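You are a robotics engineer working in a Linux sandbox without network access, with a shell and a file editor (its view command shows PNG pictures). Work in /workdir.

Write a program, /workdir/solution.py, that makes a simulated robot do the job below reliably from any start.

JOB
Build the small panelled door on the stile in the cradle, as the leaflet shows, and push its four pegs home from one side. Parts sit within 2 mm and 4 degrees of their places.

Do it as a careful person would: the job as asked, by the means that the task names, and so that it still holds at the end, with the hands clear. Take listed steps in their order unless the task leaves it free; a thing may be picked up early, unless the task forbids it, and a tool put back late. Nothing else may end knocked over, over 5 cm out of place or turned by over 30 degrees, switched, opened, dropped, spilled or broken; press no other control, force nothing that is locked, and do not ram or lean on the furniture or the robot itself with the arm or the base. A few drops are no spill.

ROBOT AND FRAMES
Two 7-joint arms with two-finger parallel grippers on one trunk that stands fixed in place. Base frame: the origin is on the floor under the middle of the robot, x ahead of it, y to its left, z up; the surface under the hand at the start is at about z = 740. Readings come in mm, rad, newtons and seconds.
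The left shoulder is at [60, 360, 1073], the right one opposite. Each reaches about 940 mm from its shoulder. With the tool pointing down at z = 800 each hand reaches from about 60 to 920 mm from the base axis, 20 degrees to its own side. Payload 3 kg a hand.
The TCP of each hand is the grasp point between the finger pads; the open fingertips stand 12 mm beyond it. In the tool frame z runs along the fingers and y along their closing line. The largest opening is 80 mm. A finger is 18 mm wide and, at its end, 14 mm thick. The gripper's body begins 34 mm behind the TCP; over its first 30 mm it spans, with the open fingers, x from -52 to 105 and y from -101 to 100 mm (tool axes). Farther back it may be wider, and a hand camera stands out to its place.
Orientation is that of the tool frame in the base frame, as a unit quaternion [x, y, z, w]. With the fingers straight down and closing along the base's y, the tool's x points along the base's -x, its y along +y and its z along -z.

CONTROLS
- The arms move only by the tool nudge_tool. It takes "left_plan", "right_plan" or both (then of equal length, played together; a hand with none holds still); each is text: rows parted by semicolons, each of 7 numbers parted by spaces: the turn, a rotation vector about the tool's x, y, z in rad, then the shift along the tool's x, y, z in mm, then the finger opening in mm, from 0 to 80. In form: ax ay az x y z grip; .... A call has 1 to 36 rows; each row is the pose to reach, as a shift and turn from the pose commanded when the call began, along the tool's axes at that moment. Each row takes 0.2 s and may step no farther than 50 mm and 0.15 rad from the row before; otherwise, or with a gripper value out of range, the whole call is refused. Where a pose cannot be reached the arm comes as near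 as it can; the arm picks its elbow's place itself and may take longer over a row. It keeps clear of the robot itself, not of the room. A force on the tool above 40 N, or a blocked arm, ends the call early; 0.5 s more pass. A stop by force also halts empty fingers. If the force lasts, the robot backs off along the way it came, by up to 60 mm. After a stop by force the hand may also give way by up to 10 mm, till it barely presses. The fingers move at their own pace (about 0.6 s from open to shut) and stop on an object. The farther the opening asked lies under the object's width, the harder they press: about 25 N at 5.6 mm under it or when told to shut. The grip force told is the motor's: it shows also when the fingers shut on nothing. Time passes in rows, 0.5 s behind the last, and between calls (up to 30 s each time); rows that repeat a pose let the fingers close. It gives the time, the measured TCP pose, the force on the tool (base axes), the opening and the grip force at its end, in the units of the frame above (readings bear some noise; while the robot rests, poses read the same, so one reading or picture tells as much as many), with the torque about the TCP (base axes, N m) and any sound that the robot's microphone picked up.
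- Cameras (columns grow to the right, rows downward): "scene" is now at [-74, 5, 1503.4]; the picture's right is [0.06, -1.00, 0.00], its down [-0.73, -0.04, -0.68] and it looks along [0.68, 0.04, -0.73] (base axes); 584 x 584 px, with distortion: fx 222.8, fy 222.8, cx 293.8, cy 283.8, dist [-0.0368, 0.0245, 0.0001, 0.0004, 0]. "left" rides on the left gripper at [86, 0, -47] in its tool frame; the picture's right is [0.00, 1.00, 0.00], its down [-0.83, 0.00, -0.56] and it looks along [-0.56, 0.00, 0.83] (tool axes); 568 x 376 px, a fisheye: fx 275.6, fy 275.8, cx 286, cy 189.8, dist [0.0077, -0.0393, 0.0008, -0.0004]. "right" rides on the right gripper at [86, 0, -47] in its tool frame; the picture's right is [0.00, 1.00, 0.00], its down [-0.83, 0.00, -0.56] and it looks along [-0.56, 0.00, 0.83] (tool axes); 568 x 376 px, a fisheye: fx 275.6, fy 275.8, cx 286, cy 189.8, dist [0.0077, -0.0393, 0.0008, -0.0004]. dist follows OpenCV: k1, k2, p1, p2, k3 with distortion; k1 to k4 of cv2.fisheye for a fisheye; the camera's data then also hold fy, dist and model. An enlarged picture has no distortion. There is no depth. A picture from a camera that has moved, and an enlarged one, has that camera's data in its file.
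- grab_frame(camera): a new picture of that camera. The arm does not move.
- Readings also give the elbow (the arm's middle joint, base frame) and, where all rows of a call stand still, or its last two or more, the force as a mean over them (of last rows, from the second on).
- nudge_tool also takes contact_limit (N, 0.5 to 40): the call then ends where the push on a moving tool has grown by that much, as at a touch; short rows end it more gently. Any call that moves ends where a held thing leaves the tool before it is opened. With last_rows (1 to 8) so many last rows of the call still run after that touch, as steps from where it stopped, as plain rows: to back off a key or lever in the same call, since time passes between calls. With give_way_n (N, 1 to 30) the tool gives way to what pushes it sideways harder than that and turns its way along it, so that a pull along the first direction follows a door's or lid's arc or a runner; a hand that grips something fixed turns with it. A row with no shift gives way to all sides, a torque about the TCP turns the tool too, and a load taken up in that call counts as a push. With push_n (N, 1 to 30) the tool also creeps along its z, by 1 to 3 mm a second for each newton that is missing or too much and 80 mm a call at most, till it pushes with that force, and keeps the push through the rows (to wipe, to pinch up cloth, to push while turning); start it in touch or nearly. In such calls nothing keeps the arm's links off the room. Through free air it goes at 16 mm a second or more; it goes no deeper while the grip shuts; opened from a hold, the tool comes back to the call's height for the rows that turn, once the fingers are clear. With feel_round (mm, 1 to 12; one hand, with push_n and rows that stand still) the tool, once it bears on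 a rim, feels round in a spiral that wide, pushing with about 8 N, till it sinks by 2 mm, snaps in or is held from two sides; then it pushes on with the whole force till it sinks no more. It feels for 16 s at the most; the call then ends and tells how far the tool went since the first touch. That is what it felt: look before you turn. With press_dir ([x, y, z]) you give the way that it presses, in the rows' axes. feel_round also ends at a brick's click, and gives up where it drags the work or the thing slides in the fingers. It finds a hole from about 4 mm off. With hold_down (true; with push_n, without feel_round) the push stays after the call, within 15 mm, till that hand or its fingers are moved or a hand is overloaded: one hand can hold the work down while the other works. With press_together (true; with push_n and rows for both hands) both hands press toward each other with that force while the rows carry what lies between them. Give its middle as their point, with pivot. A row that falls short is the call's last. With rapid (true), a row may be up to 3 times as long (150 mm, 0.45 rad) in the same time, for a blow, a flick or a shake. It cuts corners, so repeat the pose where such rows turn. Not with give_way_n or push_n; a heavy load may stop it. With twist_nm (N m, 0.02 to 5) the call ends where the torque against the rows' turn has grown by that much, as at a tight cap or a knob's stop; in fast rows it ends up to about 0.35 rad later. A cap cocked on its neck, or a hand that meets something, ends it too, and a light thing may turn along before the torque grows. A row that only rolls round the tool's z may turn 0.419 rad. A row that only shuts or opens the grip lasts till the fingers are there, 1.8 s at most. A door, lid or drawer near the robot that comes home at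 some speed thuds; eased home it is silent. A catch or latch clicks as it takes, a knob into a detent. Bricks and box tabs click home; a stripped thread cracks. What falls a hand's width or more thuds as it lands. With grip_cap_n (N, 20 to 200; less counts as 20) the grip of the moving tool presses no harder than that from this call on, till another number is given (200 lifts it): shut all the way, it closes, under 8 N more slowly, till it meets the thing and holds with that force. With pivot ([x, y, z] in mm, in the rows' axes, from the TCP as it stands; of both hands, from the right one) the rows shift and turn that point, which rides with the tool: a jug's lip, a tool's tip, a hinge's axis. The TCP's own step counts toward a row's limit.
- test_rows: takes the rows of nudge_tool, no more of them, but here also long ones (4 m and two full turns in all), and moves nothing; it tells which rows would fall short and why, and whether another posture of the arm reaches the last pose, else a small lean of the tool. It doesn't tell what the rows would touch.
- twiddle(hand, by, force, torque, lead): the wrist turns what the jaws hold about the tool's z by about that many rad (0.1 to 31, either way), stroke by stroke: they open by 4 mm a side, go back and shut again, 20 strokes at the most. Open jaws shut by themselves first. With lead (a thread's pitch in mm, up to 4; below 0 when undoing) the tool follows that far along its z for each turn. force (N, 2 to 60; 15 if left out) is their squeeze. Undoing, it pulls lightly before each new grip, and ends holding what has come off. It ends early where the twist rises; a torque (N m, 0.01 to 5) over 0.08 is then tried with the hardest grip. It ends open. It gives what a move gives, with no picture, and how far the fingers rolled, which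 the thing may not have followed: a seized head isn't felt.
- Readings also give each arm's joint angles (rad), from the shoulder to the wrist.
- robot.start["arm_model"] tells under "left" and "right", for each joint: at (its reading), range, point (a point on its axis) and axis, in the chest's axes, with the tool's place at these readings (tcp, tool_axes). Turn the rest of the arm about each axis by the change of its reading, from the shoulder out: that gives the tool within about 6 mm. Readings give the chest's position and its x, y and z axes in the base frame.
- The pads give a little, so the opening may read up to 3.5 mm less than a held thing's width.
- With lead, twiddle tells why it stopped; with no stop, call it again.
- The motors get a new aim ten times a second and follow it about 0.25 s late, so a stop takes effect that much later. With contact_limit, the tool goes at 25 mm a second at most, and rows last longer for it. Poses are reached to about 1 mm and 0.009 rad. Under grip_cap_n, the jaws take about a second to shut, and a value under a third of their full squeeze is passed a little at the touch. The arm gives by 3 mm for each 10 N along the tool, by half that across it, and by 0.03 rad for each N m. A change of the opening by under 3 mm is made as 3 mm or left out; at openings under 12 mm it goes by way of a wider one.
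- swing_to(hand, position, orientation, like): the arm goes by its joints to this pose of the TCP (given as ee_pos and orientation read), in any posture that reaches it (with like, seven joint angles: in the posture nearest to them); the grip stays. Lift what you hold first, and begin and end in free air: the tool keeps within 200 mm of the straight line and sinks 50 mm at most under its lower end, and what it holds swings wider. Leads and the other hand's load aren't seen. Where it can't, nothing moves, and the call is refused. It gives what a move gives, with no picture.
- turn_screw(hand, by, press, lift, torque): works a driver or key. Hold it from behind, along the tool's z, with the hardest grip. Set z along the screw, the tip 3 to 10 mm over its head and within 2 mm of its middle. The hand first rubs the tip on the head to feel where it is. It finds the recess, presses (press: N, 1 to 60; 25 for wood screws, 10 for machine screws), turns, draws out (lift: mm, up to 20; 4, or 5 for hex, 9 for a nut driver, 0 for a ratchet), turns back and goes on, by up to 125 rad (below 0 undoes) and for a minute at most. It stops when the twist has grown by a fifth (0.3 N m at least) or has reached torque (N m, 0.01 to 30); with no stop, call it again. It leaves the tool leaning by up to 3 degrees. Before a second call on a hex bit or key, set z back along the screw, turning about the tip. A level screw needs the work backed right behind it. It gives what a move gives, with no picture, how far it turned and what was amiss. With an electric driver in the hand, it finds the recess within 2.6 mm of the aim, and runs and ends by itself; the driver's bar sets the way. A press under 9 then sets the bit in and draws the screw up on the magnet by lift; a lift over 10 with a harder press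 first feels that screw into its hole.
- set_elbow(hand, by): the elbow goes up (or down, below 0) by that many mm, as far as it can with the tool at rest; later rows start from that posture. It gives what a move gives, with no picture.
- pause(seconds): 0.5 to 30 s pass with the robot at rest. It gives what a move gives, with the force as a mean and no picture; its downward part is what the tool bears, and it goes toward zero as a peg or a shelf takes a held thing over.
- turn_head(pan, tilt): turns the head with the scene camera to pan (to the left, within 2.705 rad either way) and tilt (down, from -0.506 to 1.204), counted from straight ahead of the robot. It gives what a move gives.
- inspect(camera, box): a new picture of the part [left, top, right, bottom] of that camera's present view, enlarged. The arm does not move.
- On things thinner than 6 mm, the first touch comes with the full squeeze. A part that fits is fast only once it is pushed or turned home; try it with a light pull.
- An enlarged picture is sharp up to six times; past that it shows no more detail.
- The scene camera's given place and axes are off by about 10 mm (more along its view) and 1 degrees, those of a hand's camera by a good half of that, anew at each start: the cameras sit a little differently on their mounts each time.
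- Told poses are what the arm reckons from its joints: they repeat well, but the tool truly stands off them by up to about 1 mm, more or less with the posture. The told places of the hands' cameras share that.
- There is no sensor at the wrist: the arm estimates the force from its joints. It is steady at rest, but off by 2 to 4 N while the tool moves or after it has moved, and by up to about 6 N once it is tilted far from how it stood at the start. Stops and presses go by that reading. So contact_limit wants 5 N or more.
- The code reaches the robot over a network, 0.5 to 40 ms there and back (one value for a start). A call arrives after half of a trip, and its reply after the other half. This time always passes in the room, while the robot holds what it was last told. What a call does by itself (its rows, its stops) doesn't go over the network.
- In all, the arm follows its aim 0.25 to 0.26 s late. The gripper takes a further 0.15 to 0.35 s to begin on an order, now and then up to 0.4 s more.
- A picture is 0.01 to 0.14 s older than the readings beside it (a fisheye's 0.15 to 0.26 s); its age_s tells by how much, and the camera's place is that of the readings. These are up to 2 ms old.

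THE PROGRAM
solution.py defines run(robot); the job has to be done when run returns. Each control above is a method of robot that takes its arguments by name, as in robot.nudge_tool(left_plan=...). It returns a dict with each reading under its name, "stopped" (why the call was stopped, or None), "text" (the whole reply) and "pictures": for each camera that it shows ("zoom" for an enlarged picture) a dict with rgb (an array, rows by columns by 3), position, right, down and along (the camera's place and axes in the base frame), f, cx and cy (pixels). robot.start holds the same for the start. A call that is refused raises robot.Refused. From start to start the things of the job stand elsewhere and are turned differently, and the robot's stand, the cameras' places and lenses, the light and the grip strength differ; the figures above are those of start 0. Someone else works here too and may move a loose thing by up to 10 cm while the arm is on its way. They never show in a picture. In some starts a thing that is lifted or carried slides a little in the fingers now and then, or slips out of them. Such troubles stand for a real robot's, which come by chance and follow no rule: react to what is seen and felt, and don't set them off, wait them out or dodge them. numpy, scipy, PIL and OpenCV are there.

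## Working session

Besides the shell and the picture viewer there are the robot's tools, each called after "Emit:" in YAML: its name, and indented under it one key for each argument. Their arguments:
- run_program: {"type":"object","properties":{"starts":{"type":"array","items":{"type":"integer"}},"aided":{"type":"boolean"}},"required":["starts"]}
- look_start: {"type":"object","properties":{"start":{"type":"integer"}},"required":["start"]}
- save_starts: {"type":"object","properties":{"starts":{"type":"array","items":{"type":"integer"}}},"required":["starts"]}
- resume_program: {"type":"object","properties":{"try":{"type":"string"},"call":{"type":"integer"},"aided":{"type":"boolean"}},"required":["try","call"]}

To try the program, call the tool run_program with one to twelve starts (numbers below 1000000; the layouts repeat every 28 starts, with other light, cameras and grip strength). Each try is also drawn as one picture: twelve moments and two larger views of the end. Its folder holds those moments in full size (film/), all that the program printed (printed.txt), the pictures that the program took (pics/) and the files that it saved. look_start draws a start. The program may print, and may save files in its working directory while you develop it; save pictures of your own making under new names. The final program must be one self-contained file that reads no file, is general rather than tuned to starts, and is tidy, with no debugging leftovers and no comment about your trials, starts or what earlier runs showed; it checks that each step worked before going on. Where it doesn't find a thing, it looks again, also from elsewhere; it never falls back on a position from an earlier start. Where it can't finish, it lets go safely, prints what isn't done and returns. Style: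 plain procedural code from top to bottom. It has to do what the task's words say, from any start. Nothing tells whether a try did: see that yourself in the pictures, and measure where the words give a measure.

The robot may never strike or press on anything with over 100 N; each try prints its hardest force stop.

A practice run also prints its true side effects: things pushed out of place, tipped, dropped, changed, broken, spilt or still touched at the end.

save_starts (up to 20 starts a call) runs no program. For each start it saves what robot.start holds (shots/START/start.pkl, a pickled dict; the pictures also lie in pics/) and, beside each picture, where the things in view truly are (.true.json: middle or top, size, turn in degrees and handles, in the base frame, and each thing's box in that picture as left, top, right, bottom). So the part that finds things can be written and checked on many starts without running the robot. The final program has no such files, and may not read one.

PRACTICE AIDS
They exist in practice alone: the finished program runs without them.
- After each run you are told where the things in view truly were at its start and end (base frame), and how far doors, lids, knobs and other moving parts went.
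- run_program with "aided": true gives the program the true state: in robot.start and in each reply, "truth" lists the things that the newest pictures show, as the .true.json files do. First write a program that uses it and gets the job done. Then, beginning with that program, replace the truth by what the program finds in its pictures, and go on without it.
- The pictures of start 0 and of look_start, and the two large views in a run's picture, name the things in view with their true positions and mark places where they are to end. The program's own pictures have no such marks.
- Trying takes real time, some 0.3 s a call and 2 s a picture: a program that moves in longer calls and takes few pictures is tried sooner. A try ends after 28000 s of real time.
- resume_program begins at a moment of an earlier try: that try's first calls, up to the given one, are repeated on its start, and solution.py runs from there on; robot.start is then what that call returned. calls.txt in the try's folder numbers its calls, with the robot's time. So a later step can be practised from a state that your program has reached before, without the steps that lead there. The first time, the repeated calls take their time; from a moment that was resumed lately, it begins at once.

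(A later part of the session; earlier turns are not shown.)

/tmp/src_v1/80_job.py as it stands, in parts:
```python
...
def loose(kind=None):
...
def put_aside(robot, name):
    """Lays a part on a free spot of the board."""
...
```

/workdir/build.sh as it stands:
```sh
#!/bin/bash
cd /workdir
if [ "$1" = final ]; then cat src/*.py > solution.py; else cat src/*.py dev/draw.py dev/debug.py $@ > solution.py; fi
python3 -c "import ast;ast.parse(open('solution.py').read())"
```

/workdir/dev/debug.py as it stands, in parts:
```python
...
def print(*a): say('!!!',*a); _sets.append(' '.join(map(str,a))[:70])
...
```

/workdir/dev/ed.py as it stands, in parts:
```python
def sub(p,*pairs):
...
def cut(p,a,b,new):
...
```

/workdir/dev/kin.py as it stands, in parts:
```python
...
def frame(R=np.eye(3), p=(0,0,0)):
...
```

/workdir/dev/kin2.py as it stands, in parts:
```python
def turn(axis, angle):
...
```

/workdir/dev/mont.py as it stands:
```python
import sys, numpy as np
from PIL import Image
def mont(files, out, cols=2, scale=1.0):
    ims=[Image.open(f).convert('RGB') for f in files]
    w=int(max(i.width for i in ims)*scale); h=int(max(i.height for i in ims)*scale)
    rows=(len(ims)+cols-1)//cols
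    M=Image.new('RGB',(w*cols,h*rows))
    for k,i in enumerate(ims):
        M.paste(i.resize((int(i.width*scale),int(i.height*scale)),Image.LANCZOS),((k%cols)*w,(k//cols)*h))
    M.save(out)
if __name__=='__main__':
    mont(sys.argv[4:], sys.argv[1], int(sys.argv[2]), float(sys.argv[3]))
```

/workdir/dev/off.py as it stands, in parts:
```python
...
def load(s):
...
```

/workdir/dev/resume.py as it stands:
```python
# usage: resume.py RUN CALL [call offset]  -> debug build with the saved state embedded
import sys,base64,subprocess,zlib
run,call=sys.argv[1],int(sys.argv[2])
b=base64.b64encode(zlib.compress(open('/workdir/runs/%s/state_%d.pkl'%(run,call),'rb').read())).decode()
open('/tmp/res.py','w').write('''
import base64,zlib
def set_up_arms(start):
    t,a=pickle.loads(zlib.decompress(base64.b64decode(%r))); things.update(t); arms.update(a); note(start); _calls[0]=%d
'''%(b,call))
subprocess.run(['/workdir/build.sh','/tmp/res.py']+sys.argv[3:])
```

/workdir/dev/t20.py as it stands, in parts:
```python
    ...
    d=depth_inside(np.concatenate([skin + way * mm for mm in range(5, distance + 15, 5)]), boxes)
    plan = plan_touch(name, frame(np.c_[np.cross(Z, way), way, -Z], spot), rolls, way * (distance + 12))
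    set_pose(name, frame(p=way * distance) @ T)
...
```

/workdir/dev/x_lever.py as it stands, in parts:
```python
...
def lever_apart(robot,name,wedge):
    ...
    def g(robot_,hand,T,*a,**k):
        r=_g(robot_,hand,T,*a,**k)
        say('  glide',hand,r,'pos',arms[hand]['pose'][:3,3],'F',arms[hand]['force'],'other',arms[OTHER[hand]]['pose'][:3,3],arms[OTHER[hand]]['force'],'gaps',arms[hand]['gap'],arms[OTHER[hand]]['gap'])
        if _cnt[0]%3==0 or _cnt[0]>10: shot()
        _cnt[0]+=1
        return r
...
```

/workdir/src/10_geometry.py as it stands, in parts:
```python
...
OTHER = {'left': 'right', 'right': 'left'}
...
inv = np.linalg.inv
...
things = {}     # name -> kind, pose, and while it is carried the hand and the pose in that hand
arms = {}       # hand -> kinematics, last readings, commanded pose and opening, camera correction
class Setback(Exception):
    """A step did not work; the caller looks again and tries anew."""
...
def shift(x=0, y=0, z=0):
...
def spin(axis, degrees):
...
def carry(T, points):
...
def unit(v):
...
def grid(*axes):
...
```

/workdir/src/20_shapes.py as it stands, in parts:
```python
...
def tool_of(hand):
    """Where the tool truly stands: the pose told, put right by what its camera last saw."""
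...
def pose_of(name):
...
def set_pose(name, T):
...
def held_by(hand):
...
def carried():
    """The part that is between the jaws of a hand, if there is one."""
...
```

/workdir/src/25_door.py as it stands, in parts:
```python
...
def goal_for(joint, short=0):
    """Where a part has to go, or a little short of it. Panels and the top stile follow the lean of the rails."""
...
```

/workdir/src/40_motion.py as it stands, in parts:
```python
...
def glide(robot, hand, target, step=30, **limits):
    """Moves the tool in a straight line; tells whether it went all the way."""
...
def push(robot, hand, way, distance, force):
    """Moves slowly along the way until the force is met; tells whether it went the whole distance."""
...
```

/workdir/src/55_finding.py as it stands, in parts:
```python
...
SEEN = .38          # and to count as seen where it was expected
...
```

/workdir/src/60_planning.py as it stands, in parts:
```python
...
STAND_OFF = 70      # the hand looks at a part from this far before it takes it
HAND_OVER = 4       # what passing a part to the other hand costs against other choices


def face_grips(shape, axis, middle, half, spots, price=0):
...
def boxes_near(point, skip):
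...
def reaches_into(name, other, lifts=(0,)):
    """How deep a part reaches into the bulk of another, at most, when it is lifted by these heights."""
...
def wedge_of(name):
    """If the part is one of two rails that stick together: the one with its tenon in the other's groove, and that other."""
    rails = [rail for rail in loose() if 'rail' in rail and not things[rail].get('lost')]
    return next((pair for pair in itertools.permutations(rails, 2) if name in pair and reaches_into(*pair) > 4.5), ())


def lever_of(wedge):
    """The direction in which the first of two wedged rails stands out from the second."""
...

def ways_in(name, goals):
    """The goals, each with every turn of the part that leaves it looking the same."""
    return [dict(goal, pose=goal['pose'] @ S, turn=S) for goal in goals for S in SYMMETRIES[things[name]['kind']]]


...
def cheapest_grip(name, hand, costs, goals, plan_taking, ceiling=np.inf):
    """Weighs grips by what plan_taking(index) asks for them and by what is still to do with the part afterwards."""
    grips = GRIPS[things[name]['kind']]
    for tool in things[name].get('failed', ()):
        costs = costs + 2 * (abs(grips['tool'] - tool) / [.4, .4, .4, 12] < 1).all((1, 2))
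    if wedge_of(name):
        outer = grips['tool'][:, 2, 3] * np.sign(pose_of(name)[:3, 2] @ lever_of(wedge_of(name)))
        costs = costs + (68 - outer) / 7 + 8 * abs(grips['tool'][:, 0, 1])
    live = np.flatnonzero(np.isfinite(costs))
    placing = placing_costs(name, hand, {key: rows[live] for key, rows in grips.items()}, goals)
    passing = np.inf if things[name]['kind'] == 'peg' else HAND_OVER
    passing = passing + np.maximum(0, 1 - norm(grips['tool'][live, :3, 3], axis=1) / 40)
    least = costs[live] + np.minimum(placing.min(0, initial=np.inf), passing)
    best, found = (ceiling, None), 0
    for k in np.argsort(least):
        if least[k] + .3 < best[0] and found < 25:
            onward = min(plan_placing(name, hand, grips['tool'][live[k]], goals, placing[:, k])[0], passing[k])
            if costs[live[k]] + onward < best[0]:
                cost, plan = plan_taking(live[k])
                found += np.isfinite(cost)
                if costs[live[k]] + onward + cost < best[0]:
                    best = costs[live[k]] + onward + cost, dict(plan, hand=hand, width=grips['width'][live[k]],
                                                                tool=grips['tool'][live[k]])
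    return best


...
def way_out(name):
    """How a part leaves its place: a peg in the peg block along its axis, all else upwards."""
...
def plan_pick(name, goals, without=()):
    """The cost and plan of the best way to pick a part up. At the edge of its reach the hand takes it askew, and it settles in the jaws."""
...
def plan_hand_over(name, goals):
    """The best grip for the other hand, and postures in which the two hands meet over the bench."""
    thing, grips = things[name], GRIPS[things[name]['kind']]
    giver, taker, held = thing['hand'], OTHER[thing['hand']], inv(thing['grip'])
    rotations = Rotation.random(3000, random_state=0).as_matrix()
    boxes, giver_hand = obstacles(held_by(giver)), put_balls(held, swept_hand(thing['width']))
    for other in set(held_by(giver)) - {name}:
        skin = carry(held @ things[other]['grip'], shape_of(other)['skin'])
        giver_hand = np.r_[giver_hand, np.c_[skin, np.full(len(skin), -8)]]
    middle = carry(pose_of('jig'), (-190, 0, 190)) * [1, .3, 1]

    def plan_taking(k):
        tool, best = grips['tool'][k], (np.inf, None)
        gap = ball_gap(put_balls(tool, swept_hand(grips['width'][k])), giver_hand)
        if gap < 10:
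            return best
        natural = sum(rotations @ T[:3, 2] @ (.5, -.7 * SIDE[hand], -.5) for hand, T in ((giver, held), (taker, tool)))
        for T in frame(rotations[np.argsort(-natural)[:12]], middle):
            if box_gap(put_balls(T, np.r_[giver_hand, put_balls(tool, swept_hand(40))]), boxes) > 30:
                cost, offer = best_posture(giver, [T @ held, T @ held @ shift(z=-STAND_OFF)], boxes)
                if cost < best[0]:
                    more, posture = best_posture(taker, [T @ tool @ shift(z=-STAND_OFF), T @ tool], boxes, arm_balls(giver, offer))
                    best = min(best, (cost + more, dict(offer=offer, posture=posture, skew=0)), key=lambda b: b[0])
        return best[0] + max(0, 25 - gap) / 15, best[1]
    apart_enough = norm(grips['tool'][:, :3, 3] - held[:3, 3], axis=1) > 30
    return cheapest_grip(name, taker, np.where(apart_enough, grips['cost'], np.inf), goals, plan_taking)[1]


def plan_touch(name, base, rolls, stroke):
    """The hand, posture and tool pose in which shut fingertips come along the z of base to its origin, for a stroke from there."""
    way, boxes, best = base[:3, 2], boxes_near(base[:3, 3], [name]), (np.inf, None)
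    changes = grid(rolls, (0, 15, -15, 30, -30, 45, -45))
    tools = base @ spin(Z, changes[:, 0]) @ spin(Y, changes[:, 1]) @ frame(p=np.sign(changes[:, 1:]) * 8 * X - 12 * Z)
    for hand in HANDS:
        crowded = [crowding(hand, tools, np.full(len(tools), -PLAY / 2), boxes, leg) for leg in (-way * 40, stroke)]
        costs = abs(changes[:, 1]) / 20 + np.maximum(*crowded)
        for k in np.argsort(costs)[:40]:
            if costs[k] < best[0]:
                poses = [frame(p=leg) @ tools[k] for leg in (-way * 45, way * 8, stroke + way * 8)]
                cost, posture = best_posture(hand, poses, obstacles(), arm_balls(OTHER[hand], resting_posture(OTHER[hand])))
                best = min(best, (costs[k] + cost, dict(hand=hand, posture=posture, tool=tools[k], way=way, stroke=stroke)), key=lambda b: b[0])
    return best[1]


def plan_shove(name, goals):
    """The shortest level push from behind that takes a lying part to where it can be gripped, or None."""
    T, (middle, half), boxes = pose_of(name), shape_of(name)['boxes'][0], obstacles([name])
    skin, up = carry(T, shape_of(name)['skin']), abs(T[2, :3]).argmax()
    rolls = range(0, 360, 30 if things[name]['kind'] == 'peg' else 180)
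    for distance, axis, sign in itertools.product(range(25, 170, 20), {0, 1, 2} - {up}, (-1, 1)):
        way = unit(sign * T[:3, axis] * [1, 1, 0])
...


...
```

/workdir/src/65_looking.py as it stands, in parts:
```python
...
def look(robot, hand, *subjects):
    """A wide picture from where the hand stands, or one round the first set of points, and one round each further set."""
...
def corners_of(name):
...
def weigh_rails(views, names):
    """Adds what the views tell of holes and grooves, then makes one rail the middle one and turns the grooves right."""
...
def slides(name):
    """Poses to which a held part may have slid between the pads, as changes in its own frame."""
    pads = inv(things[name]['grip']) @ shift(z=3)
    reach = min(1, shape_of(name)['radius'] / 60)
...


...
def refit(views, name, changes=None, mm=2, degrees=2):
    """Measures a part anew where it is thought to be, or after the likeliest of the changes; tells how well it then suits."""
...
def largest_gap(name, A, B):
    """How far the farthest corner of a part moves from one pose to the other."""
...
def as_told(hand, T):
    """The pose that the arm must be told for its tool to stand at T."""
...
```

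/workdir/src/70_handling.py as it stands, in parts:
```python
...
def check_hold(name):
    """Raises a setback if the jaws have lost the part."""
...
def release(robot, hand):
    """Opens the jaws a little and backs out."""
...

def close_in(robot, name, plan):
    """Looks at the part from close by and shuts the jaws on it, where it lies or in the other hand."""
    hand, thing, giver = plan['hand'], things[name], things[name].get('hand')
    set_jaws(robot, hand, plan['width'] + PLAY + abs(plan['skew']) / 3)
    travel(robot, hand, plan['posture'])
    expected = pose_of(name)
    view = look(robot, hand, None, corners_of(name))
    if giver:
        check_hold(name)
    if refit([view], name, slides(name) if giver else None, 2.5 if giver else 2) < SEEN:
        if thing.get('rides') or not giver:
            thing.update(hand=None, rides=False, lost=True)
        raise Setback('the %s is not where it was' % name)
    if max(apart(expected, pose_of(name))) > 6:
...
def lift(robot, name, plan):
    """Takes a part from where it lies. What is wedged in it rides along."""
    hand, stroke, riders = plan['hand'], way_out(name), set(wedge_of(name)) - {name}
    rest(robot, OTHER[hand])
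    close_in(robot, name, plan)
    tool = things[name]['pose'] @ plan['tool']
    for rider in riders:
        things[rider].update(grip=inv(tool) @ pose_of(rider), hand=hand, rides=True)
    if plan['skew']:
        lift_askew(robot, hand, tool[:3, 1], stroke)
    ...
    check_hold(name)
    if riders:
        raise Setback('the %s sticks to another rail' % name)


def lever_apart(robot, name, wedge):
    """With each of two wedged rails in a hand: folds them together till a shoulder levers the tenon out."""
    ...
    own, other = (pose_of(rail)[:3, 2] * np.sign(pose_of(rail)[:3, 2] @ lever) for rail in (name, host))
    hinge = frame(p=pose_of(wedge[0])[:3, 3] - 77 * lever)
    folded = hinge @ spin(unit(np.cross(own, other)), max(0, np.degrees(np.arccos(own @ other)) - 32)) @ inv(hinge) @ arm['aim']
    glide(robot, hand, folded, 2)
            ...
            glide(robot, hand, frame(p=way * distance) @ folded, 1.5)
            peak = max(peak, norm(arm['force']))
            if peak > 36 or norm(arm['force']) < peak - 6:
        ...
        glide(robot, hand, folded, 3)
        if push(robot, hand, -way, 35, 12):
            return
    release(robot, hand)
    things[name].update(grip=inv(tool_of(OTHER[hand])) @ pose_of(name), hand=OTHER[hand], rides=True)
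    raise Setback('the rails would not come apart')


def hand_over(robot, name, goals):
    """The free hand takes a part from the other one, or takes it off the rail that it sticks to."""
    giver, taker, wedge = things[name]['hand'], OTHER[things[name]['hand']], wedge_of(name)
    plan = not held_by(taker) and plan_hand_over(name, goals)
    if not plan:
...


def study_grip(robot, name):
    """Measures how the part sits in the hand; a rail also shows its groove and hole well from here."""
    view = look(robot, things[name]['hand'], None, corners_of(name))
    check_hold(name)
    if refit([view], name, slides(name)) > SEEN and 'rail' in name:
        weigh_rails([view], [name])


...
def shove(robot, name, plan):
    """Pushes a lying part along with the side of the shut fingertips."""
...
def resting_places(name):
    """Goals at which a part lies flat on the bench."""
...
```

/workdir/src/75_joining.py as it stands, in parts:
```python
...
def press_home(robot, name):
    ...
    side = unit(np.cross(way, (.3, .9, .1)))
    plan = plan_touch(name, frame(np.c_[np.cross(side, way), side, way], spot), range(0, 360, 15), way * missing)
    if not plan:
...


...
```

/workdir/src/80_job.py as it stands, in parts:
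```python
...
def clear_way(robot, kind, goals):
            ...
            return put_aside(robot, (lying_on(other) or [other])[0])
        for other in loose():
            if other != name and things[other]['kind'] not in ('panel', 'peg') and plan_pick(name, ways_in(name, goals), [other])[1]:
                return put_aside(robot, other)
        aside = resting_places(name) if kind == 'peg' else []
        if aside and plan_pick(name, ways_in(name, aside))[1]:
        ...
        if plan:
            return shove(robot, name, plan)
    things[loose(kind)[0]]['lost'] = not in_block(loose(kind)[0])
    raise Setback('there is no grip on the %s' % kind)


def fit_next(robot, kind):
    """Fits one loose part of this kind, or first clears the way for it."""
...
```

View /tmp/m.jpg

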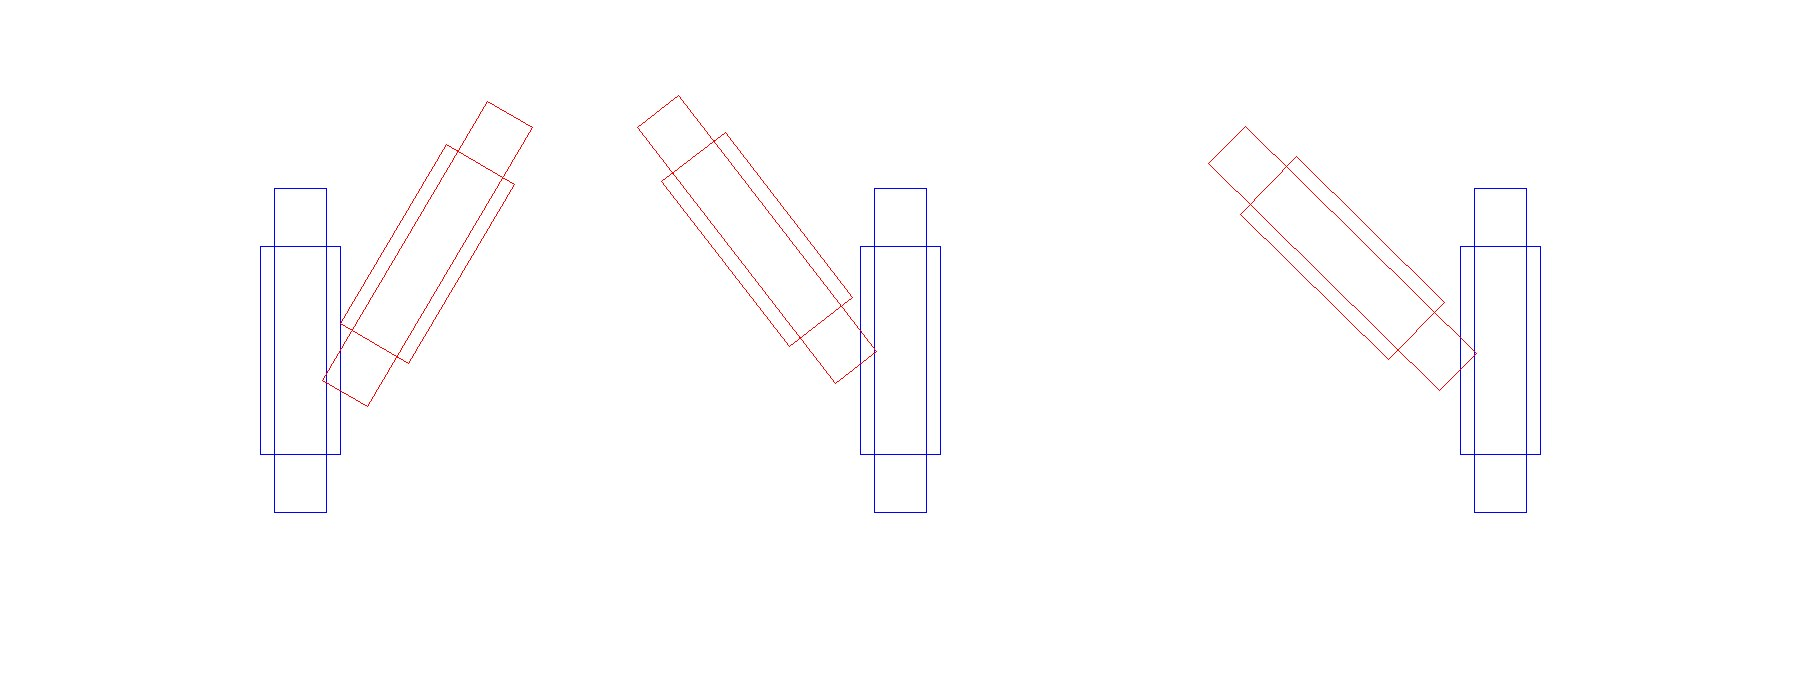

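```bash
cd /workdir; python3 dev/mont.py /tmp/m.jpg 2 0.7 runs/045_start27/v01{2,3,4,5}_*.jpg; cut -c1-210 runs/045_start27/log.txt | sed -n 76,80p; grep -n "def likeness" -A16 src/55_finding.py; grep -n "def suits" -A10 src/50_seeing.py
```

```text
[1007 422] --- step
[1010 423]  gap right 25.6
[1014 426]  refit v15 rail 3 score 0.82 n [180] moved [ 0.9 -0.1  0.  -0.1  0.5  0.4] at [551.4 -35.2 850.5] views [0.52] [0.5] gap 25.6
[1014 426]  votes {'rail 1': ('end', [-145.0, 0.0, -157.0]), 'rail 3': ('mid', [0.0, -32.0, -29.0]), 'rail 2': ('end', [-6.0, 0.0, -29.0])}
[1038 438] insert rail 3 middle rail right short 0 z [1.   0.01 0.  ]
130:def likeness(views, shape, poses, count):
131-    """A quick measure of how well the shape at each pose suits the pictures."""
132-    some = np.random.default_rng(0).permutation(len(shape['points']))[:count]
133-    points, ways = carry(poses, shape['points'][some]), shape['ways'][some] @ flip(poses[:, :3, :3])
134-    total, number = 0, 0
135-    for view in views:
136-        eye = rotate(flip(poses[:, :3, :3]), camera_of(view)[:3, 3] - poses[:, :3, 3])
137-        shown = FACING[id(shape)][:, some][(eye @ AROUND.T).argmax(1)]
138-        total = total + (edge_votes(view, points, ways)[0] * shown).sum(1)
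139-        number = number + shown.sum(1)
140-    return total / np.maximum(number, 1) - (carry(poses, shape['corners'])[..., 2].min(1) < BENCH - 4)
141-
142-
143-AROUND = unit(np.random.default_rng(0).normal(size=(160, 3)))
144-FACING = {id(shape): np.array([facing(shape, 400 * way) for way in AROUND]) for kind, shape in SHAPES.items() if kind != 'jig'}
145-
146-
200:def suits(views, name):
201-    """From 0 to 1, how well the pictures bear out the pose of a thing."""
202-    votes = support(views, name)
203-    return votes.sum() / (len(votes) + 10)
204-
205-
```

View /tmp/m.jpg

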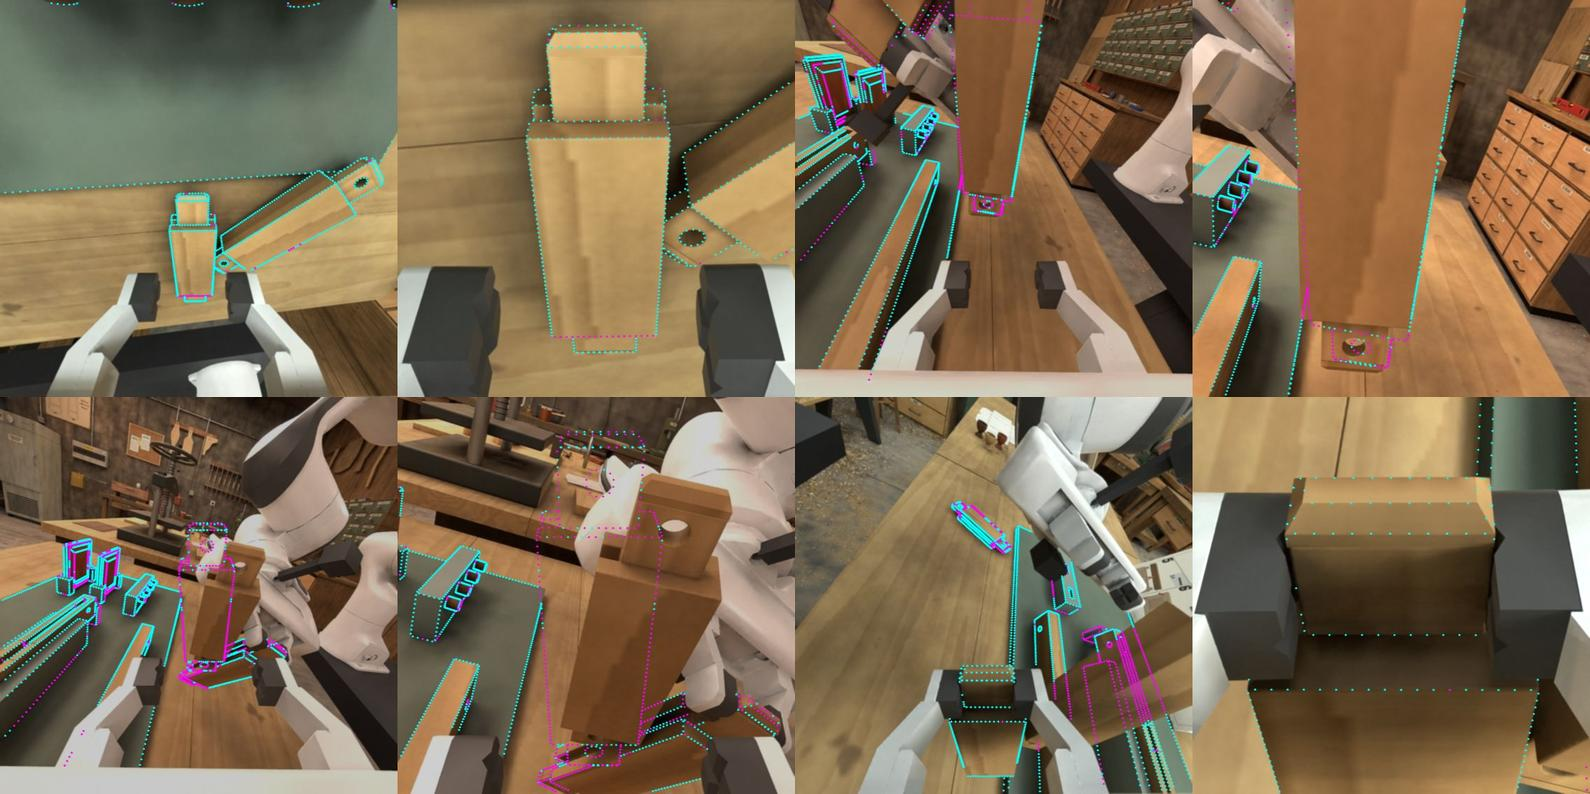

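```bash
cd /workdir; cat dev/ed.py; cat > /tmp/e.py <<'E'
exec(open('/workdir/dev/ed.py').read())
sub('60_planning',
'''    return next((pair for pair in itertools.permutations(rails, 2) if name in pair and reaches_into(*pair) > 4.5), ())
''','''    pairs = [pair for pair in itertools.permutations(rails, 2) if name in pair]
    return next((pair for pair in pairs if reaches_into(*pair) > 4.5 or any(things[rail].get('rides') == pair for rail in pair)), ())
''',
'''def ways_in(name, goals):''','''def hinge_of(wedge):
    """The frame about whose x two wedged rails turn. Its y points from the groove to the rail that sticks in it."""
    A, B = (pose_of(name) for name in wedge)
    side = np.sign(carry(inv(B), A[:3, 3])[1])
    tip = carry(inv(B), A[:3, 3] - 70 * lever_of(wedge))
    return B @ shift(0, 16 * side, tip[2]) @ spin(Z, 90 - 90 * side)


def ways_in(name, goals):''',
'''        costs = costs + (68 - outer) / 7 + 8 * abs(grips['tool'][:, 0, 1])
''','''        costs = costs + (68 - outer) / 7 + 8 * abs(grips['tool'][:, 0, 1]) + 2 * (name == wedge_of(name)[0])
''',
'''    """The best grip for the other hand, and postures in which the two hands meet over the bench."""
''','''    """The best grip for the other hand, and postures in which the two hands meet over the bench.

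    Two wedged rails are offered so that their weight folds them together."""
''',
'''    middle = carry(pose_of('jig'), (-190, 0, 190)) * [1, .3, 1]
''','''    middle = carry(pose_of('jig'), (-190, 0, 190)) * [1, .3, 1]
    upright = rotations[:, 2] @ (inv(pose_of(name)) @ hinge_of(thing['rides']))[:3, 1] if thing.get('rides') else 0
''',
'''        for T in frame(rotations[np.argsort(-natural)[:12]], middle):''','''        for T in frame(rotations[np.argsort(-natural - upright)[:12]], middle):''',
'''def plan_touch(name, base, rolls, stroke):
    """The hand, posture and tool pose in which shut fingertips come along the z of base to its origin, for a stroke from there."""
    way, boxes, best = base[:3, 2], boxes_near(base[:3, 3], [name]), (np.inf, None)
    changes = grid(rolls, (0, 15, -15, 30, -30, 45, -45))
''','''def plan_touch(name, base, changes, stroke):
    """The hand, posture and tool pose in which shut fingertips come along the z of base to its origin, for a stroke from there.

    changes are the rolls and leans that the hand may choose from."""
    way, boxes, best = base[:3, 2], boxes_near(base[:3, 3], [name]), (np.inf, None)
''',
'''    rolls = range(0, 360, 30 if things[name]['kind'] == 'peg' else 180)
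''','''    changes = grid(range(0, 360, 30), LEANS) if things[name]['kind'] == 'peg' else np.r_[grid((0, 180), LEANS), grid((90, 270), LEANS[:3])]
''',
'''spot), rolls, way * (distance + 12))''','''spot), changes, way * (distance + 12))''',
'''HAND_OVER = 4       # what passing a part to the other hand costs against other choices
''','''HAND_OVER = 4       # what passing a part to the other hand costs against other choices
LEANS = (0, 15, -15, 30, -30, 45, -45)
''')
sub('75_joining','''spot), range(0, 360, 15), way * missing)''','''spot), grid(range(0, 360, 15), LEANS), way * missing)''')
sub('65_looking','''    """Poses to which a held part may have slid between the pads, as changes in its own frame."""
''','''    """Poses to which a held part may have slid between the pads, or a riding one turned, as changes in its own frame."""
    if things[name].get('rides'):
        hinge = inv(pose_of(name)) @ hinge_of(things[name]['rides'])
        steps = grid([0], [0], np.arange(-8, 9, 2), np.arange(-60, 61), (-3, 0, 3))
        return hinge @ frame(p=steps[:, :3]) @ spin(X, steps[:, 3]) @ spin(Z, steps[:, 4]) @ inv(hinge)
''')
sub('70_handling',
'''        if thing.get('rides') or not giver:
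            thing.update(hand=None, rides=False, lost=True)
''','''        thing['lost'] = not giver
        if thing.get('rides'):
            things[carried()]['awkward'] = True
''',
'''    hand, stroke, riders = plan['hand'], way_out(name), set(wedge_of(name)) - {name}
''','''    hand, stroke, wedge = plan['hand'], way_out(name), wedge_of(name)
''',
'''    for rider in riders:
        things[rider].update(grip=inv(tool) @ pose_of(rider), hand=hand, rides=True)
''','''    for rider in set(wedge) - {name}:
        things[rider].update(grip=inv(tool) @ pose_of(rider), hand=hand, rides=wedge)
''',
'''    if riders:
        raise Setback('the %s sticks''','''    if wedge:
        study_grip(robot, name)
        raise Setback('the %s sticks''',
'''    hinge = frame(p=pose_of(wedge[0])[:3, 3] - 77 * lever)
''','''    hinge = frame(p=hinge_of(wedge)[:3, 3])
''',
'''        if push(robot, hand, -way, 35, 12):
            return
    release(robot, hand)
    things[name].update(grip=inv(tool_of(OTHER[hand])) @ pose_of(name), hand=OTHER[hand], rides=True)
    raise Setback('the rails would not come apart')
''','''        free = push(robot, hand, -way, 35, 12)
        if free:
            break
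    slipped = [rail for rail in wedge if arms[things[rail]['hand']]['gap'] < 2.5]
    if slipped or not free:
        rider = (slipped or [name])[0]
        keeper = OTHER[things[rider]['hand']]
        release(robot, OTHER[keeper])
        things[rider].update(grip=inv(tool_of(keeper)) @ pose_of(rider), hand=keeper, rides=wedge)
        raise Setback('the rails would not come apart')
''',
'''OTHER[things[name]['hand']], wedge_of(name)
''','''OTHER[things[name]['hand']], things[name].get('rides')
''',
'''    close_in(robot, name, plan)
    if held_by(giver):
        lever_apart(robot, name, wedge or (name, *held_by(giver)))
''','''    if wedge and study_grip(robot, carried()) > 10:
        raise Setback('the rails have turned in the jaws')
    close_in(robot, name, plan)
    if wedge:
        lever_apart(robot, name, wedge)
''',
'''    """Measures how the part sits in the hand; a rail also shows its groove and hole well from here."""
    view = look(robot, things[name]['hand'], None, corners_of(name))
    check_hold(name)
    if refit([view], name, slides(name)) > SEEN and 'rail' in name:
        weigh_rails([view], [name])
''','''    """Measures how the part sits in the hand, and tells how far it has slid. A rail also shows its groove and hole well from here."""
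    hand, before = things[name]['hand'], things[name]['grip']
    view = look(robot, hand, None, corners_of(name))
    check_hold(name)
    seen, after = refit([view], name, slides(name)) > SEEN, things[name]['grip']
    for rider in set(held_by(hand)) - {name}:
        things[rider]['grip'] = after @ inv(before) @ things[rider]['grip']
    if seen and 'rail' in name:
        weigh_rails([view], [name])
    return largest_gap(name, before, after)
''',
'''    view = look(robot, hand, None, corners_of(name))
    check_hold(name)
    refit([view], name, slides(name))
    glide(robot, hand, as_told(hand, shift(z=5)''','''    view = look(robot, hand, None, corners_of(name))
    check_hold(name)
    refit([view], name, slides(name))
    glide(robot, hand, as_told(hand, shift(z=5)''')
E
python3 /tmp/e.py; python3 dev/resume.py 045_start27 96
```

```text
def sub(p,*pairs):
    p='/workdir/'+(p if '/' in p else 'src/'+p); s=open(p).read()
    for a,b in zip(pairs[::2],pairs[1::2]):
        assert a in s,(p,a)
        s=s.replace(a,b)
    open(p,'w').write(s)
def cut(p,a,b,new):
    p='/workdir/'+(p if '/' in p else 'src/'+p); s=open(p).read(); i=s.index(a); j=s.index(b,i) if b else len(s)
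    open(p,'w').write(s[:i]+new+s[j:])Traceback (most recent call last):
  File "/tmp/e.py", line 2, in <module>
    sub('60_planning',
    ~~~^^^^^^^^^^^^^^^
    '''    return next((pair for pair in itertools.permutations(rails, 2) if name in pair and reaches_into(*pair) > 4.5), ())
    ^^^^^^^^^^^^^^^^^^^^^^^^^^^^^^^^^^^^^^^^^^^^^^^^^^^^^^^^^^^^^^^^^^^^^^^^^^^^^^^^^^^^^^^^^^^^^^^^^^^^^^^^^^^^^^^^^^^^^^^^^
    ...<41 lines>...
    LEANS = (0, 15, -15, 30, -30, 45, -45)
    ^^^^^^^^^^^^^^^^^^^^^^^^^^^^^^^^^^^^^^
    ''')
    ^^^^
  File "<string>", line 3, in sub
FileNotFoundError: [Errno 2] No such file or directory: '/workdir/src/60_planning'
```

```bash
cd /workdir; sed -i -E "s/^sub\('([0-9a-z_]+)',/sub('\1.py',/" /tmp/e.py; cat >> /tmp/e.py <<'E'
sub('80_job.py','''        for other in loose():
            if other != name and things[other]['kind'] not in ('panel', 'peg') and plan_pick(name, ways_in(name, goals), [other])[1]:
                return put_aside(robot, other)
''','''        others = [other for other in loose() if other != name and things[other]['kind'] not in ('panel', 'peg')]
        for other in others:
            if plan_pick(name, ways_in(name, goals), [other])[1]:
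                return put_aside(robot, other)
''','''            return shove(robot, name, plan)
''','''            return shove(robot, name, plan)
        for other in others:
            if reaches_into(name, other) > -50 and plan_pick(other, ways_in(other, resting_places(other)))[1]:
                put_aside(robot, other)
                raise Setback('the %s had to make room' % other)
''')
E
python3 /tmp/e.py; python3 dev/resume.py 045_start27 96; cat > dev/t20.py <<'E'
exec(open('/workdir/dev/off.py').read())
t,a=pickle.load(open('/workdir/runs/045_start42/state_95.pkl','rb')); things.update(t); arms.update(a)
name='rail 3'; goals=[goal_for('middle rail',0)]
print(plan_shove(name,goals), reaches_into(name,'rail 2'))
set_pose('rail 2',shift(-200,-200)@pose_of('rail 2'))
print(plan_shove(name,goals))
E
python3 dev/t20.py
```

```text
None -23.133778
{'hand': 'left', 'posture': array([ 0.19,  0.89,  0.02,  1.35, -0.02,  0.9 , -1.3 ]), 'tool': array([[ -0.06,   1.  ,   0.  , 782.76],
       [  1.  ,   0.06,   0.  , 211.04],
       [  0.  ,   0.  ,  -1.  , 780.68],
       [  0.  ,   0.  ,   0.  ,   1.  ]]), 'way': array([-0., -0., -1.]), 'stroke': array([-3.15, 56.91, -0.  ])}
```

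Emit:
resume_program:
  try: "045_start27"
  call: 96

```text
start 27: the program ran to its end; ended at 1174 s after 851 calls; force stops 0; side effects: none; picture: runs/046_start27/film.png
truly, at the start (base frame, mm): end rail middle [773.0, 323.0, 785.0], turned 1.0 degrees; end rail middle [837.0, 265.0, 763.0], turned 14.0 degrees; middle rail middle [794.0, 344.0, 763.0], turned -24.0 degrees; raised panel middle [820.0, -310.0, 812.0], turned -90.0 degrees; raised panel middle [895.0, -310.0, 812.0], turned -90.0 degrees; grooved stile middle [672.0, -10.0, 772.0], turned -90.0 degrees; door peg middle [723.0, -255.0, 792.0], turned -90.0 degrees; door peg middle [723.0, -295.0, 792.0], turned -90.0 degrees; door peg middle [723.0, -335.0, 792.0], turned -90.0 degrees; door peg middle [723.0, -375.0, 792.0], turned -90.0 degrees; grooved stile middle [790.0, -20.0, 796.0], turned -90.0 degrees; door jig board middle [790.0, -20.0, 772.0], turned -90.0 degrees
truly, at the end (base frame, mm): end rail middle [791.0, -146.0, 868.0], turned 90.0 degrees; end rail middle [790.0, 106.0, 868.0], turned -90.0 degrees; middle rail middle [790.0, -20.0, 868.0], turned 90.0 degrees; raised panel middle [790.0, -83.0, 868.0], turned -90.0 degrees; raised panel middle [790.0, 42.0, 868.0], turned 90.0 degrees; grooved stile middle [791.0, -20.0, 940.0], turned 90.0 degrees; door peg middle [782.0, 106.0, 801.0], turned -86.0 degrees; door peg middle [782.0, -145.0, 801.0], turned -89.0 degrees; door peg middle [783.0, 105.0, 935.0], turned -88.0 degrees; door peg middle [783.0, -147.0, 935.0], turned -88.0 degrees; grooved stile middle [790.0, -20.0, 796.0], turned -90.0 degrees
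fitted 10 proud [0.6, 0.3, 0.4, 1.0, 0.5, 1.0, 0.2, 0.0, 0.3, 0.2] ['the rails would not come apart', 'the rails have turned in the jaws', 'the rail 3 has moved', 'the rail 3 has moved', 'the rail 3 is not where it was', 'the door is built and pegged'] 8
```

```bash
cd /workdir; cut -c1-230 runs/046_start27/log.txt | grep -v votes | sed -n 1,75p
```

```text
[  78  96] --- step
[  78  96] take rail 2 end rail left w 26.0 skew 0 tcp in part [-5.9   0.   67.22] z [ 0.06 -0.25 -0.97] from None
[  84 103]  refit v1 rail 2 score 0.87 n [169] moved [ 0.3 -0.1  0.   0.1 -0.4  0.1] at [837.6 264.6 764.1] views [0.72] [0.6]
[  91 107]  gap left 25.6
[ 100 111]  refit v2 rail 2 score 0.79 n [130] moved [ 21.3  -0.2   3.5  -0.2 -16.2   0.2] at [838.5 260.8 803.1] views [0.65] [0.7] gap 25.6
[ 100 111] !!! the rail 2 sticks to another rail
[ 100 111] --- step
[ 104 112]  gap left 25.6
[ 104 112] put aside rail 3
[ 134 119]  refit v3 rail 2 score 0.77 n [143] moved [10.4 -0.1  0.8 -0.1 -8.  -0. ] at [ 547.1   -3.1 1005.6] views [0.] [0.] gap 25.6
[ 134 119] !!! the rails have turned in the jaws
[ 134 119] --- step
[ 135 120]  gap left 25.6
[ 135 120] put aside rail 3
[ 160 125]  refit v4 rail 2 score 0.83 n [148] moved [ 0.2  0.5  0.1  0.  -0.2  0.6] at [ 586.5  -25.7 1018.5] views [0.27] [0.4] gap 25.6
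[ 160 125] take rail 3 middle rail right w 26.0 skew 0 tcp in part [  5.9    0.   -68.78] z [-0.18  0.98  0.02] from left
[ 170 131]  refit v5 rail 3 score 0.82 n [287] moved [ 0.6 -0.1  1.4  1.   0.3 -0.2] at [602.2  -7.  931. ] views [0.63] [1.1] gap 25.6
[ 178 135]  gap right 25.6
[ 210 154]    TEXT nudge_tool heard: thud
[ 210 154]    TEXT nudge_tool stopped in row 1 (right hand): the held thing left the tool; the commanded pose is now the measured one
[ 219 156]  push right asked 35.0 went 35.2 limit 12 True F [ 1.   1.  -1.3]
[ 222 158]  lever forces [5, 7, 9, 12, 13, 16, 20, 23, 24, 25, 25, 25, 27, 29, 31, 30, 34, 32, 4, 3, 2, 3] gaps [25.5, 12.9]
[ 222 158] !!! the rails would not come apart
[ 222 158] --- step
[ 223 159]  gap left 25.5
[ 223 159] put aside rail 3
[ 246 165]  refit v6 rail 2 score 0.79 n [149] moved [-4.4  1.1  6.3  0.7  3.8 -0.8] at [ 549.6  -20.4 1051.2] views [0.2] [0.3] gap 25.5
[ 246 165] !!! the rails have turned in the jaws
[ 246 165] --- step
[ 248 166]  gap left 25.5
[ 248 166] put aside rail 3
[ 270 170]  refit v7 rail 2 score 0.85 n [149] moved [ 0.1 -0.4  0.1 -0.1  0.1  0. ] at [ 544.4  -16.4 1042.2] views [0.01] [0.1] gap 25.5
[ 270 170] take rail 3 middle rail right w 26.0 skew 0 tcp in part [  6.   0. -68.] z [-0.04  0.99  0.13] from left
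[ 279 177]  refit v8 rail 3 score 0.41 n [410] moved [ 1.5 -5.9  7.5 13.   2.3 -7.2] at [608.7  -7.  935.8] views [0.65] [1.3] gap 25.5
[ 279 177] !!! the rail 3 has moved
[ 279 177] --- step
[ 280 178]  gap left 25.5
[ 280 178] put aside rail 3
[ 304 186]  refit v9 rail 2 score 0.85 n [154] moved [ 0.4  0.7  0.8 -0.1 -0.1  0. ] at [ 544.3  -17.5 1043.7] views [0.16] [0.5] gap 25.5
[ 304 186] take rail 3 middle rail right w 26.0 skew 0 tcp in part [  6.   0. -68.] z [-0.22  0.97 -0.08] from left
[ 311 192]  refit v10 rail 3 score 0.46 n [452] moved [ -4.7   0.5   4.6 -15.    1.3   8. ] at [603.6  -0.8 931.6] views [0.64] [1.] gap 25.5
[ 311 192] !!! the rail 3 has moved
[ 311 192] --- step
[ 313 193]  gap left 25.5
[ 313 193] put aside rail 3
[ 337 200]  refit v11 rail 2 score 0.85 n [150] moved [-0.2  0.3 -0.2 -0.1 -0.2  0.2] at [ 537.5  -31.1 1040. ] views [0.2] [0.4] gap 25.5
[ 337 200] take rail 3 middle rail right w 26.0 skew 0 tcp in part [  6.   0. -68.] z [-0.12  0.98  0.15] from left
[ 345 206]  refit v12 rail 3 score 0.34 n [288] moved [ 0.  0.  0. -0.  0. -0.] at [600.7  -7.  931.4] views [0.67] [1.2] gap 25.5
[ 345 206] !!! the rail 3 is not where it was
[ 345 206] --- step
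[ 346 207]  gap left 25.5
[ 346 207] set down left
[ 366 216]  push left asked 51.3 went 51.7 limit 10 True F [ 0.2 -1.   1.3]
[ 368 218] --- step
[ 416 250]  pick_out rail 2 0.73 [ 464.11 -292.87  752.16]
[ 416 250] --- step
[ 472 281]  pick_out rail 3 0.67 [386.97 -59.37 760.91]
[ 472 281] --- step
[ 483 283] take rail 3 middle rail left w 22.0 skew 0 tcp in part [0.   2.9  0.78] z [-0.22  0.14 -0.97] from None
[ 489 289]  refit v13 rail 3 score 0.82 n [441] moved [ 0.1 -0.1 -0.1  0.1 -0.1  0.3] at [386.8 -59.4 761. ] views [0.63] [1.1]
[ 493 293]  gap left 22.0
[ 499 297]  refit v14 rail 3 score 0.81 n [206] moved [-0.6  1.5  0.8  0.1  0.   0.4] at [387.5 -60.1 822.6] views [0.] [0.] gap 22.0
[ 509 301] insert rail 3 middle rail left short 0 z [-0.   -0.97 -0.26]
[ 522 311]  refit v15 rail 3 score 0.83 n [209, 502] moved [ 0.2 -0.6 -0.1  0.2 -0.1 -0.2] at [790.4 -20.9 933.1] views [0.68 0.68] [0.8 0.4] gap 22.0
[ 535 320]  refit v16 rail 3 score 0.84 n [208, 501] moved [ 0.1 -0.3 -0.3 -0.   0.1  0.1] at [789.8 -20.3 902.8] views [0.68 0.67] [0.8 0.6] gap 22.0
[ 547 322]  push left asked 37.8 went 34.4 limit 8 True F [-1.2 -2.3  9.3]
[ 557 332]  refit v17 rail 3 score 0.86 n [522, 450] moved [ 0.   0.3 -0.1 -0.1  0.1  0. ] at [790.  -19.6 869.3] views [0.74 0.7 ] [0.7 0.3]
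[ 557 332] SEATED rail 3 middle rail [0.08 0.18 0.15] jig [789.88 -19.81 741.14   0.01]
[ 557 332] --- step
[ 559 333] take rail 1 end rail left w 40.0 skew 0 tcp in part [9. 0. 0.] z [-0.    0.01 -1.  ] from None
[ 564 340]  refit v18 rail 1 score 0.84 n [305] moved [-0.2 -0.   0.1  0.1  0.5 -0.3] at [525.1 339.1 752.1] views [0.72] [0.5]
[ 569 344]  gap left 39.5
[ 577 348]  refit v19 rail 1 score 0.86 n [254] moved [ 0.2 -0.5  0.1 -0.2 -0.  -0.1] at [525.1 339.2 812.8] views [0.64] [0.3] gap 39.5
[ 586 354] insert rail 1 right end rail left short 0 z [ 1. -0.  0.]
[ 603 365]  refit v20 rail 1 score 0.73 n [254, 343] moved [ 0.2  0.3 -0.1  0.1 -0.  -0.5] at [ 790.6 -145.4  933.2] views [0.6 0.6] [1.2 0.7] gap 39.5
```

```bash
cd /workdir; cat > /tmp/e.py <<'E'
exec(open('/workdir/dev/ed.py').read())
cut('70_handling.py','''    hinge = frame(p=hinge_of(wedge)[:3, 3])''','''            peak = max(peak''','''    axis, hinge = unit(np.cross(own, other)), frame(p=hinge_of(wedge)[:3, 3])
    folded = hinge @ spin(axis, max(0, np.degrees(np.arccos(own @ other)) - 31)) @ inv(hinge) @ arm['aim']
    glide(robot, hand, folded, 2)
    way, shoulder = unit((arms[OTHER[hand]]['pose'] - folded)[:3, 3]), frame(p=14 * (own + other)) @ hinge
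    for _ in range(4):
        peak = 0
        for step in range(1, 30):
            glide(robot, hand, frame(p=way * 2 * step) @ shoulder @ spin(axis, min(2 * step, 16)) @ inv(shoulder) @ folded, 1.5)
''')
E
python3 /tmp/e.py; sed -i 's/if _cnt\[0\]%3==0 or _cnt\[0\]>10/if _cnt[0]%2==0/' dev/x_lever.py; python3 dev/resume.py 046_start27 120 dev/x_lever.py
```

```text
Traceback (most recent call last):
  File "/workdir/dev/resume.py", line 4, in <module>
    b=base64.b64encode(zlib.compress(open('/workdir/runs/%s/state_%d.pkl'%(run,call),'rb').read())).decode()
                                     ~~~~^^^^^^^^^^^^^^^^^^^^^^^^^^^^^^^^^^^^^^^^^^^^^^^^^
FileNotFoundError: [Errno 2] No such file or directory: '/workdir/runs/046_start27/state_120.pkl'
```

Emit:
resume_program:
  try: "046_start27"
  call: 120

```text
start 27: the program ran to its end; ended at 1509 s after 925 calls; force stops 1, the hardest at 40 N; side effects: none; picture: runs/047_start27/film.png
truly, at the start (base frame, mm): end rail middle [773.0, 323.0, 785.0], turned 1.0 degrees; end rail middle [837.0, 265.0, 763.0], turned 14.0 degrees; middle rail middle [794.0, 344.0, 763.0], turned -24.0 degrees; raised panel middle [820.0, -310.0, 812.0], turned -90.0 degrees; raised panel middle [895.0, -310.0, 812.0], turned -90.0 degrees; grooved stile middle [672.0, -10.0, 772.0], turned -90.0 degrees; door peg middle [723.0, -255.0, 792.0], turned -90.0 degrees; door peg middle [723.0, -295.0, 792.0], turned -90.0 degrees; door peg middle [723.0, -335.0, 792.0], turned -90.0 degrees; door peg middle [723.0, -375.0, 792.0], turned -90.0 degrees; grooved stile middle [790.0, -20.0, 796.0], turned -90.0 degrees; door jig board middle [790.0, -20.0, 772.0], turned -90.0 degrees
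truly, at the end (base frame, mm): end rail middle [790.0, -146.0, 868.0], turned 90.0 degrees; end rail middle [790.0, 105.0, 868.0], turned -90.0 degrees; middle rail middle [790.0, -21.0, 868.0], turned 89.0 degrees; raised panel middle [790.0, -84.0, 868.0], turned -90.0 degrees; raised panel middle [791.0, 42.0, 868.0], turned 90.0 degrees; grooved stile middle [700.0, -10.0, 763.0], turned -89.0 degrees; door peg middle [723.0, -255.0, 792.0], turned -90.0 degrees; door peg middle [723.0, -295.0, 792.0], turned -90.0 degrees; door peg middle [723.0, -335.0, 792.0], turned -90.0 degrees; door peg middle [723.0, -375.0, 792.0], turned -90.0 degrees; grooved stile middle [790.0, -21.0, 796.0], turned -90.0 degrees
fitted 5 proud [0.5, 0.2, 0.3, 0.5, 0.1] ['the top stile is not where it was', 'there is no grip on the stile', 'there is no grip on the stile', 'there is no grip on the stile', 'there is no grip on the stile', 'not in place: top stile, lower left peg, lower right peg, upper left p'] 13
```

```bash
cd /workdir; ls runs | tail -4; ls runs/046_start27 | grep -v "^v" | tr '\n' ' '; echo; ls runs/047_start27 | grep -v "^v" | tr '\n' ' '; echo; grep -n "def lever_apart" -A32 src/70_handling.py; grep -n '!!!\|TEXT' runs/047_start27/log.txt | cut -c1-200
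```

```text
045_start42
045_start53
046_start27
047_start27
calls.txt film film.png finds.pkl log.txt pics printed.txt refits.pkl solution.py state_111.pkl state_119.pkl state_158.pkl state_165.pkl state_177.pkl state_192.pkl state_206.pkl state_218.pkl state_250.pkl state_281.pkl state_332.pkl state_407.pkl state_463.pkl state_520.pkl state_624.pkl state_684.pkl state_738.pkl state_788.pkl state_849.pkl state_903.pkl state_945.pkl state_96.pkl 
calls.txt film film.png finds.pkl log.txt pics printed.txt refits.pkl solution.py state_1019.pkl state_102.pkl state_160.pkl state_166.pkl state_255.pkl state_269.pkl state_353.pkl state_368.pkl state_387.pkl state_398.pkl state_427.pkl state_549.pkl state_561.pkl state_567.pkl state_600.pkl state_651.pkl state_706.pkl state_786.pkl state_841.pkl state_920.pkl state_955.pkl state_96.pkl state_987.pkl 
90:def lever_apart(robot, name, wedge):
91-    """With each of two wedged rails in a hand: folds them together till a shoulder levers the tenon out."""
92-    hand, host = things[name]['hand'], wedge[wedge[0] == name]
93-    arm, lever = arms[hand], lever_of(wedge)
94-    own, other = (pose_of(rail)[:3, 2] * np.sign(pose_of(rail)[:3, 2] @ lever) for rail in (name, host))
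95-    axis, hinge = unit(np.cross(own, other)), frame(p=hinge_of(wedge)[:3, 3])
96-    folded = hinge @ spin(axis, max(0, np.degrees(np.arccos(own @ other)) - 31)) @ inv(hinge) @ arm['aim']
97-    glide(robot, hand, folded, 2)
98-    way, shoulder = unit((arms[OTHER[hand]]['pose'] - folded)[:3, 3]), frame(p=14 * (own + other)) @ hinge
99-    for _ in range(4):
100-        peak = 0
101-        for step in range(1, 30):
102-            glide(robot, hand, frame(p=way * 2 * step) @ shoulder @ spin(axis, min(2 * step, 16)) @ inv(shoulder) @ folded, 1.5)
103-            peak = max(peak, norm(arm['force']))
104-            if peak > 36 or norm(arm['force']) < peak - 6:
105-                break
106-        glide(robot, hand, folded, 3)
107-        free = push(robot, hand, -way, 35, 12)
108-        if free:
109-            break
110-    slipped = [rail for rail in wedge if arms[things[rail]['hand']]['gap'] < 2.5]
111-    if slipped or not free:
112-        rider = (slipped or [name])[0]
113-        keeper = OTHER[things[rider]['hand']]
114-        release(robot, OTHER[keeper])
115-        things[rider].update(grip=inv(tool_of(keeper)) @ pose_of(rider), hand=keeper, rides=wedge)
116-        raise Setback('the rails would not come apart')
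117-
118-
119-def hand_over(robot, name, goals):
120-    """The free hand takes a part from the other one, or takes it off the rail that it sticks to."""
121-    giver, taker, wedge = things[name]['hand'], OTHER[things[name]['hand']], things[name].get('rides')
122-    plan = not held_by(taker) and plan_hand_over(name, goals)
3:[  45  97]    TEXT nudge_tool heard: thud
5:[  49 102] !!! the rail 2 is not where it was
13:[ 178 166] !!! the rail 3 is not where it was
25:[ 395 269] !!! the rail 3 sticks to another rail
35:[ 502 321]    TEXT nudge_tool stopped in row 2 (right hand): the force on the tool passed its limit at 40 N (the readings are from after the stop); the commanded pose is now the measured one
36:[ 511 323]    TEXT nudge_tool stopped in row 19 (left hand): the held thing left the tool; the commanded pose is now the measured one
40:[ 579 353] !!! the rails would not come apart
48:[ 613 368] !!! the rail 3 has moved
56:[ 652 387] !!! the rail 3 is not where it was
75:[ 997 561] !!! the jaws did not close on the top stile
80:[1003 567] !!! the top stile is not where it was
156:[1597 920] !!! there is no grip on the stile
161:[1660 955] !!! there is no grip on the stile
166:[1725 987] !!! there is no grip on the stile
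171:[1793 1019] !!! there is no grip on the stile
172:[1808 1021] !!! not in place: top stile, lower left peg, lower right peg, upper left peg, upper right peg
```

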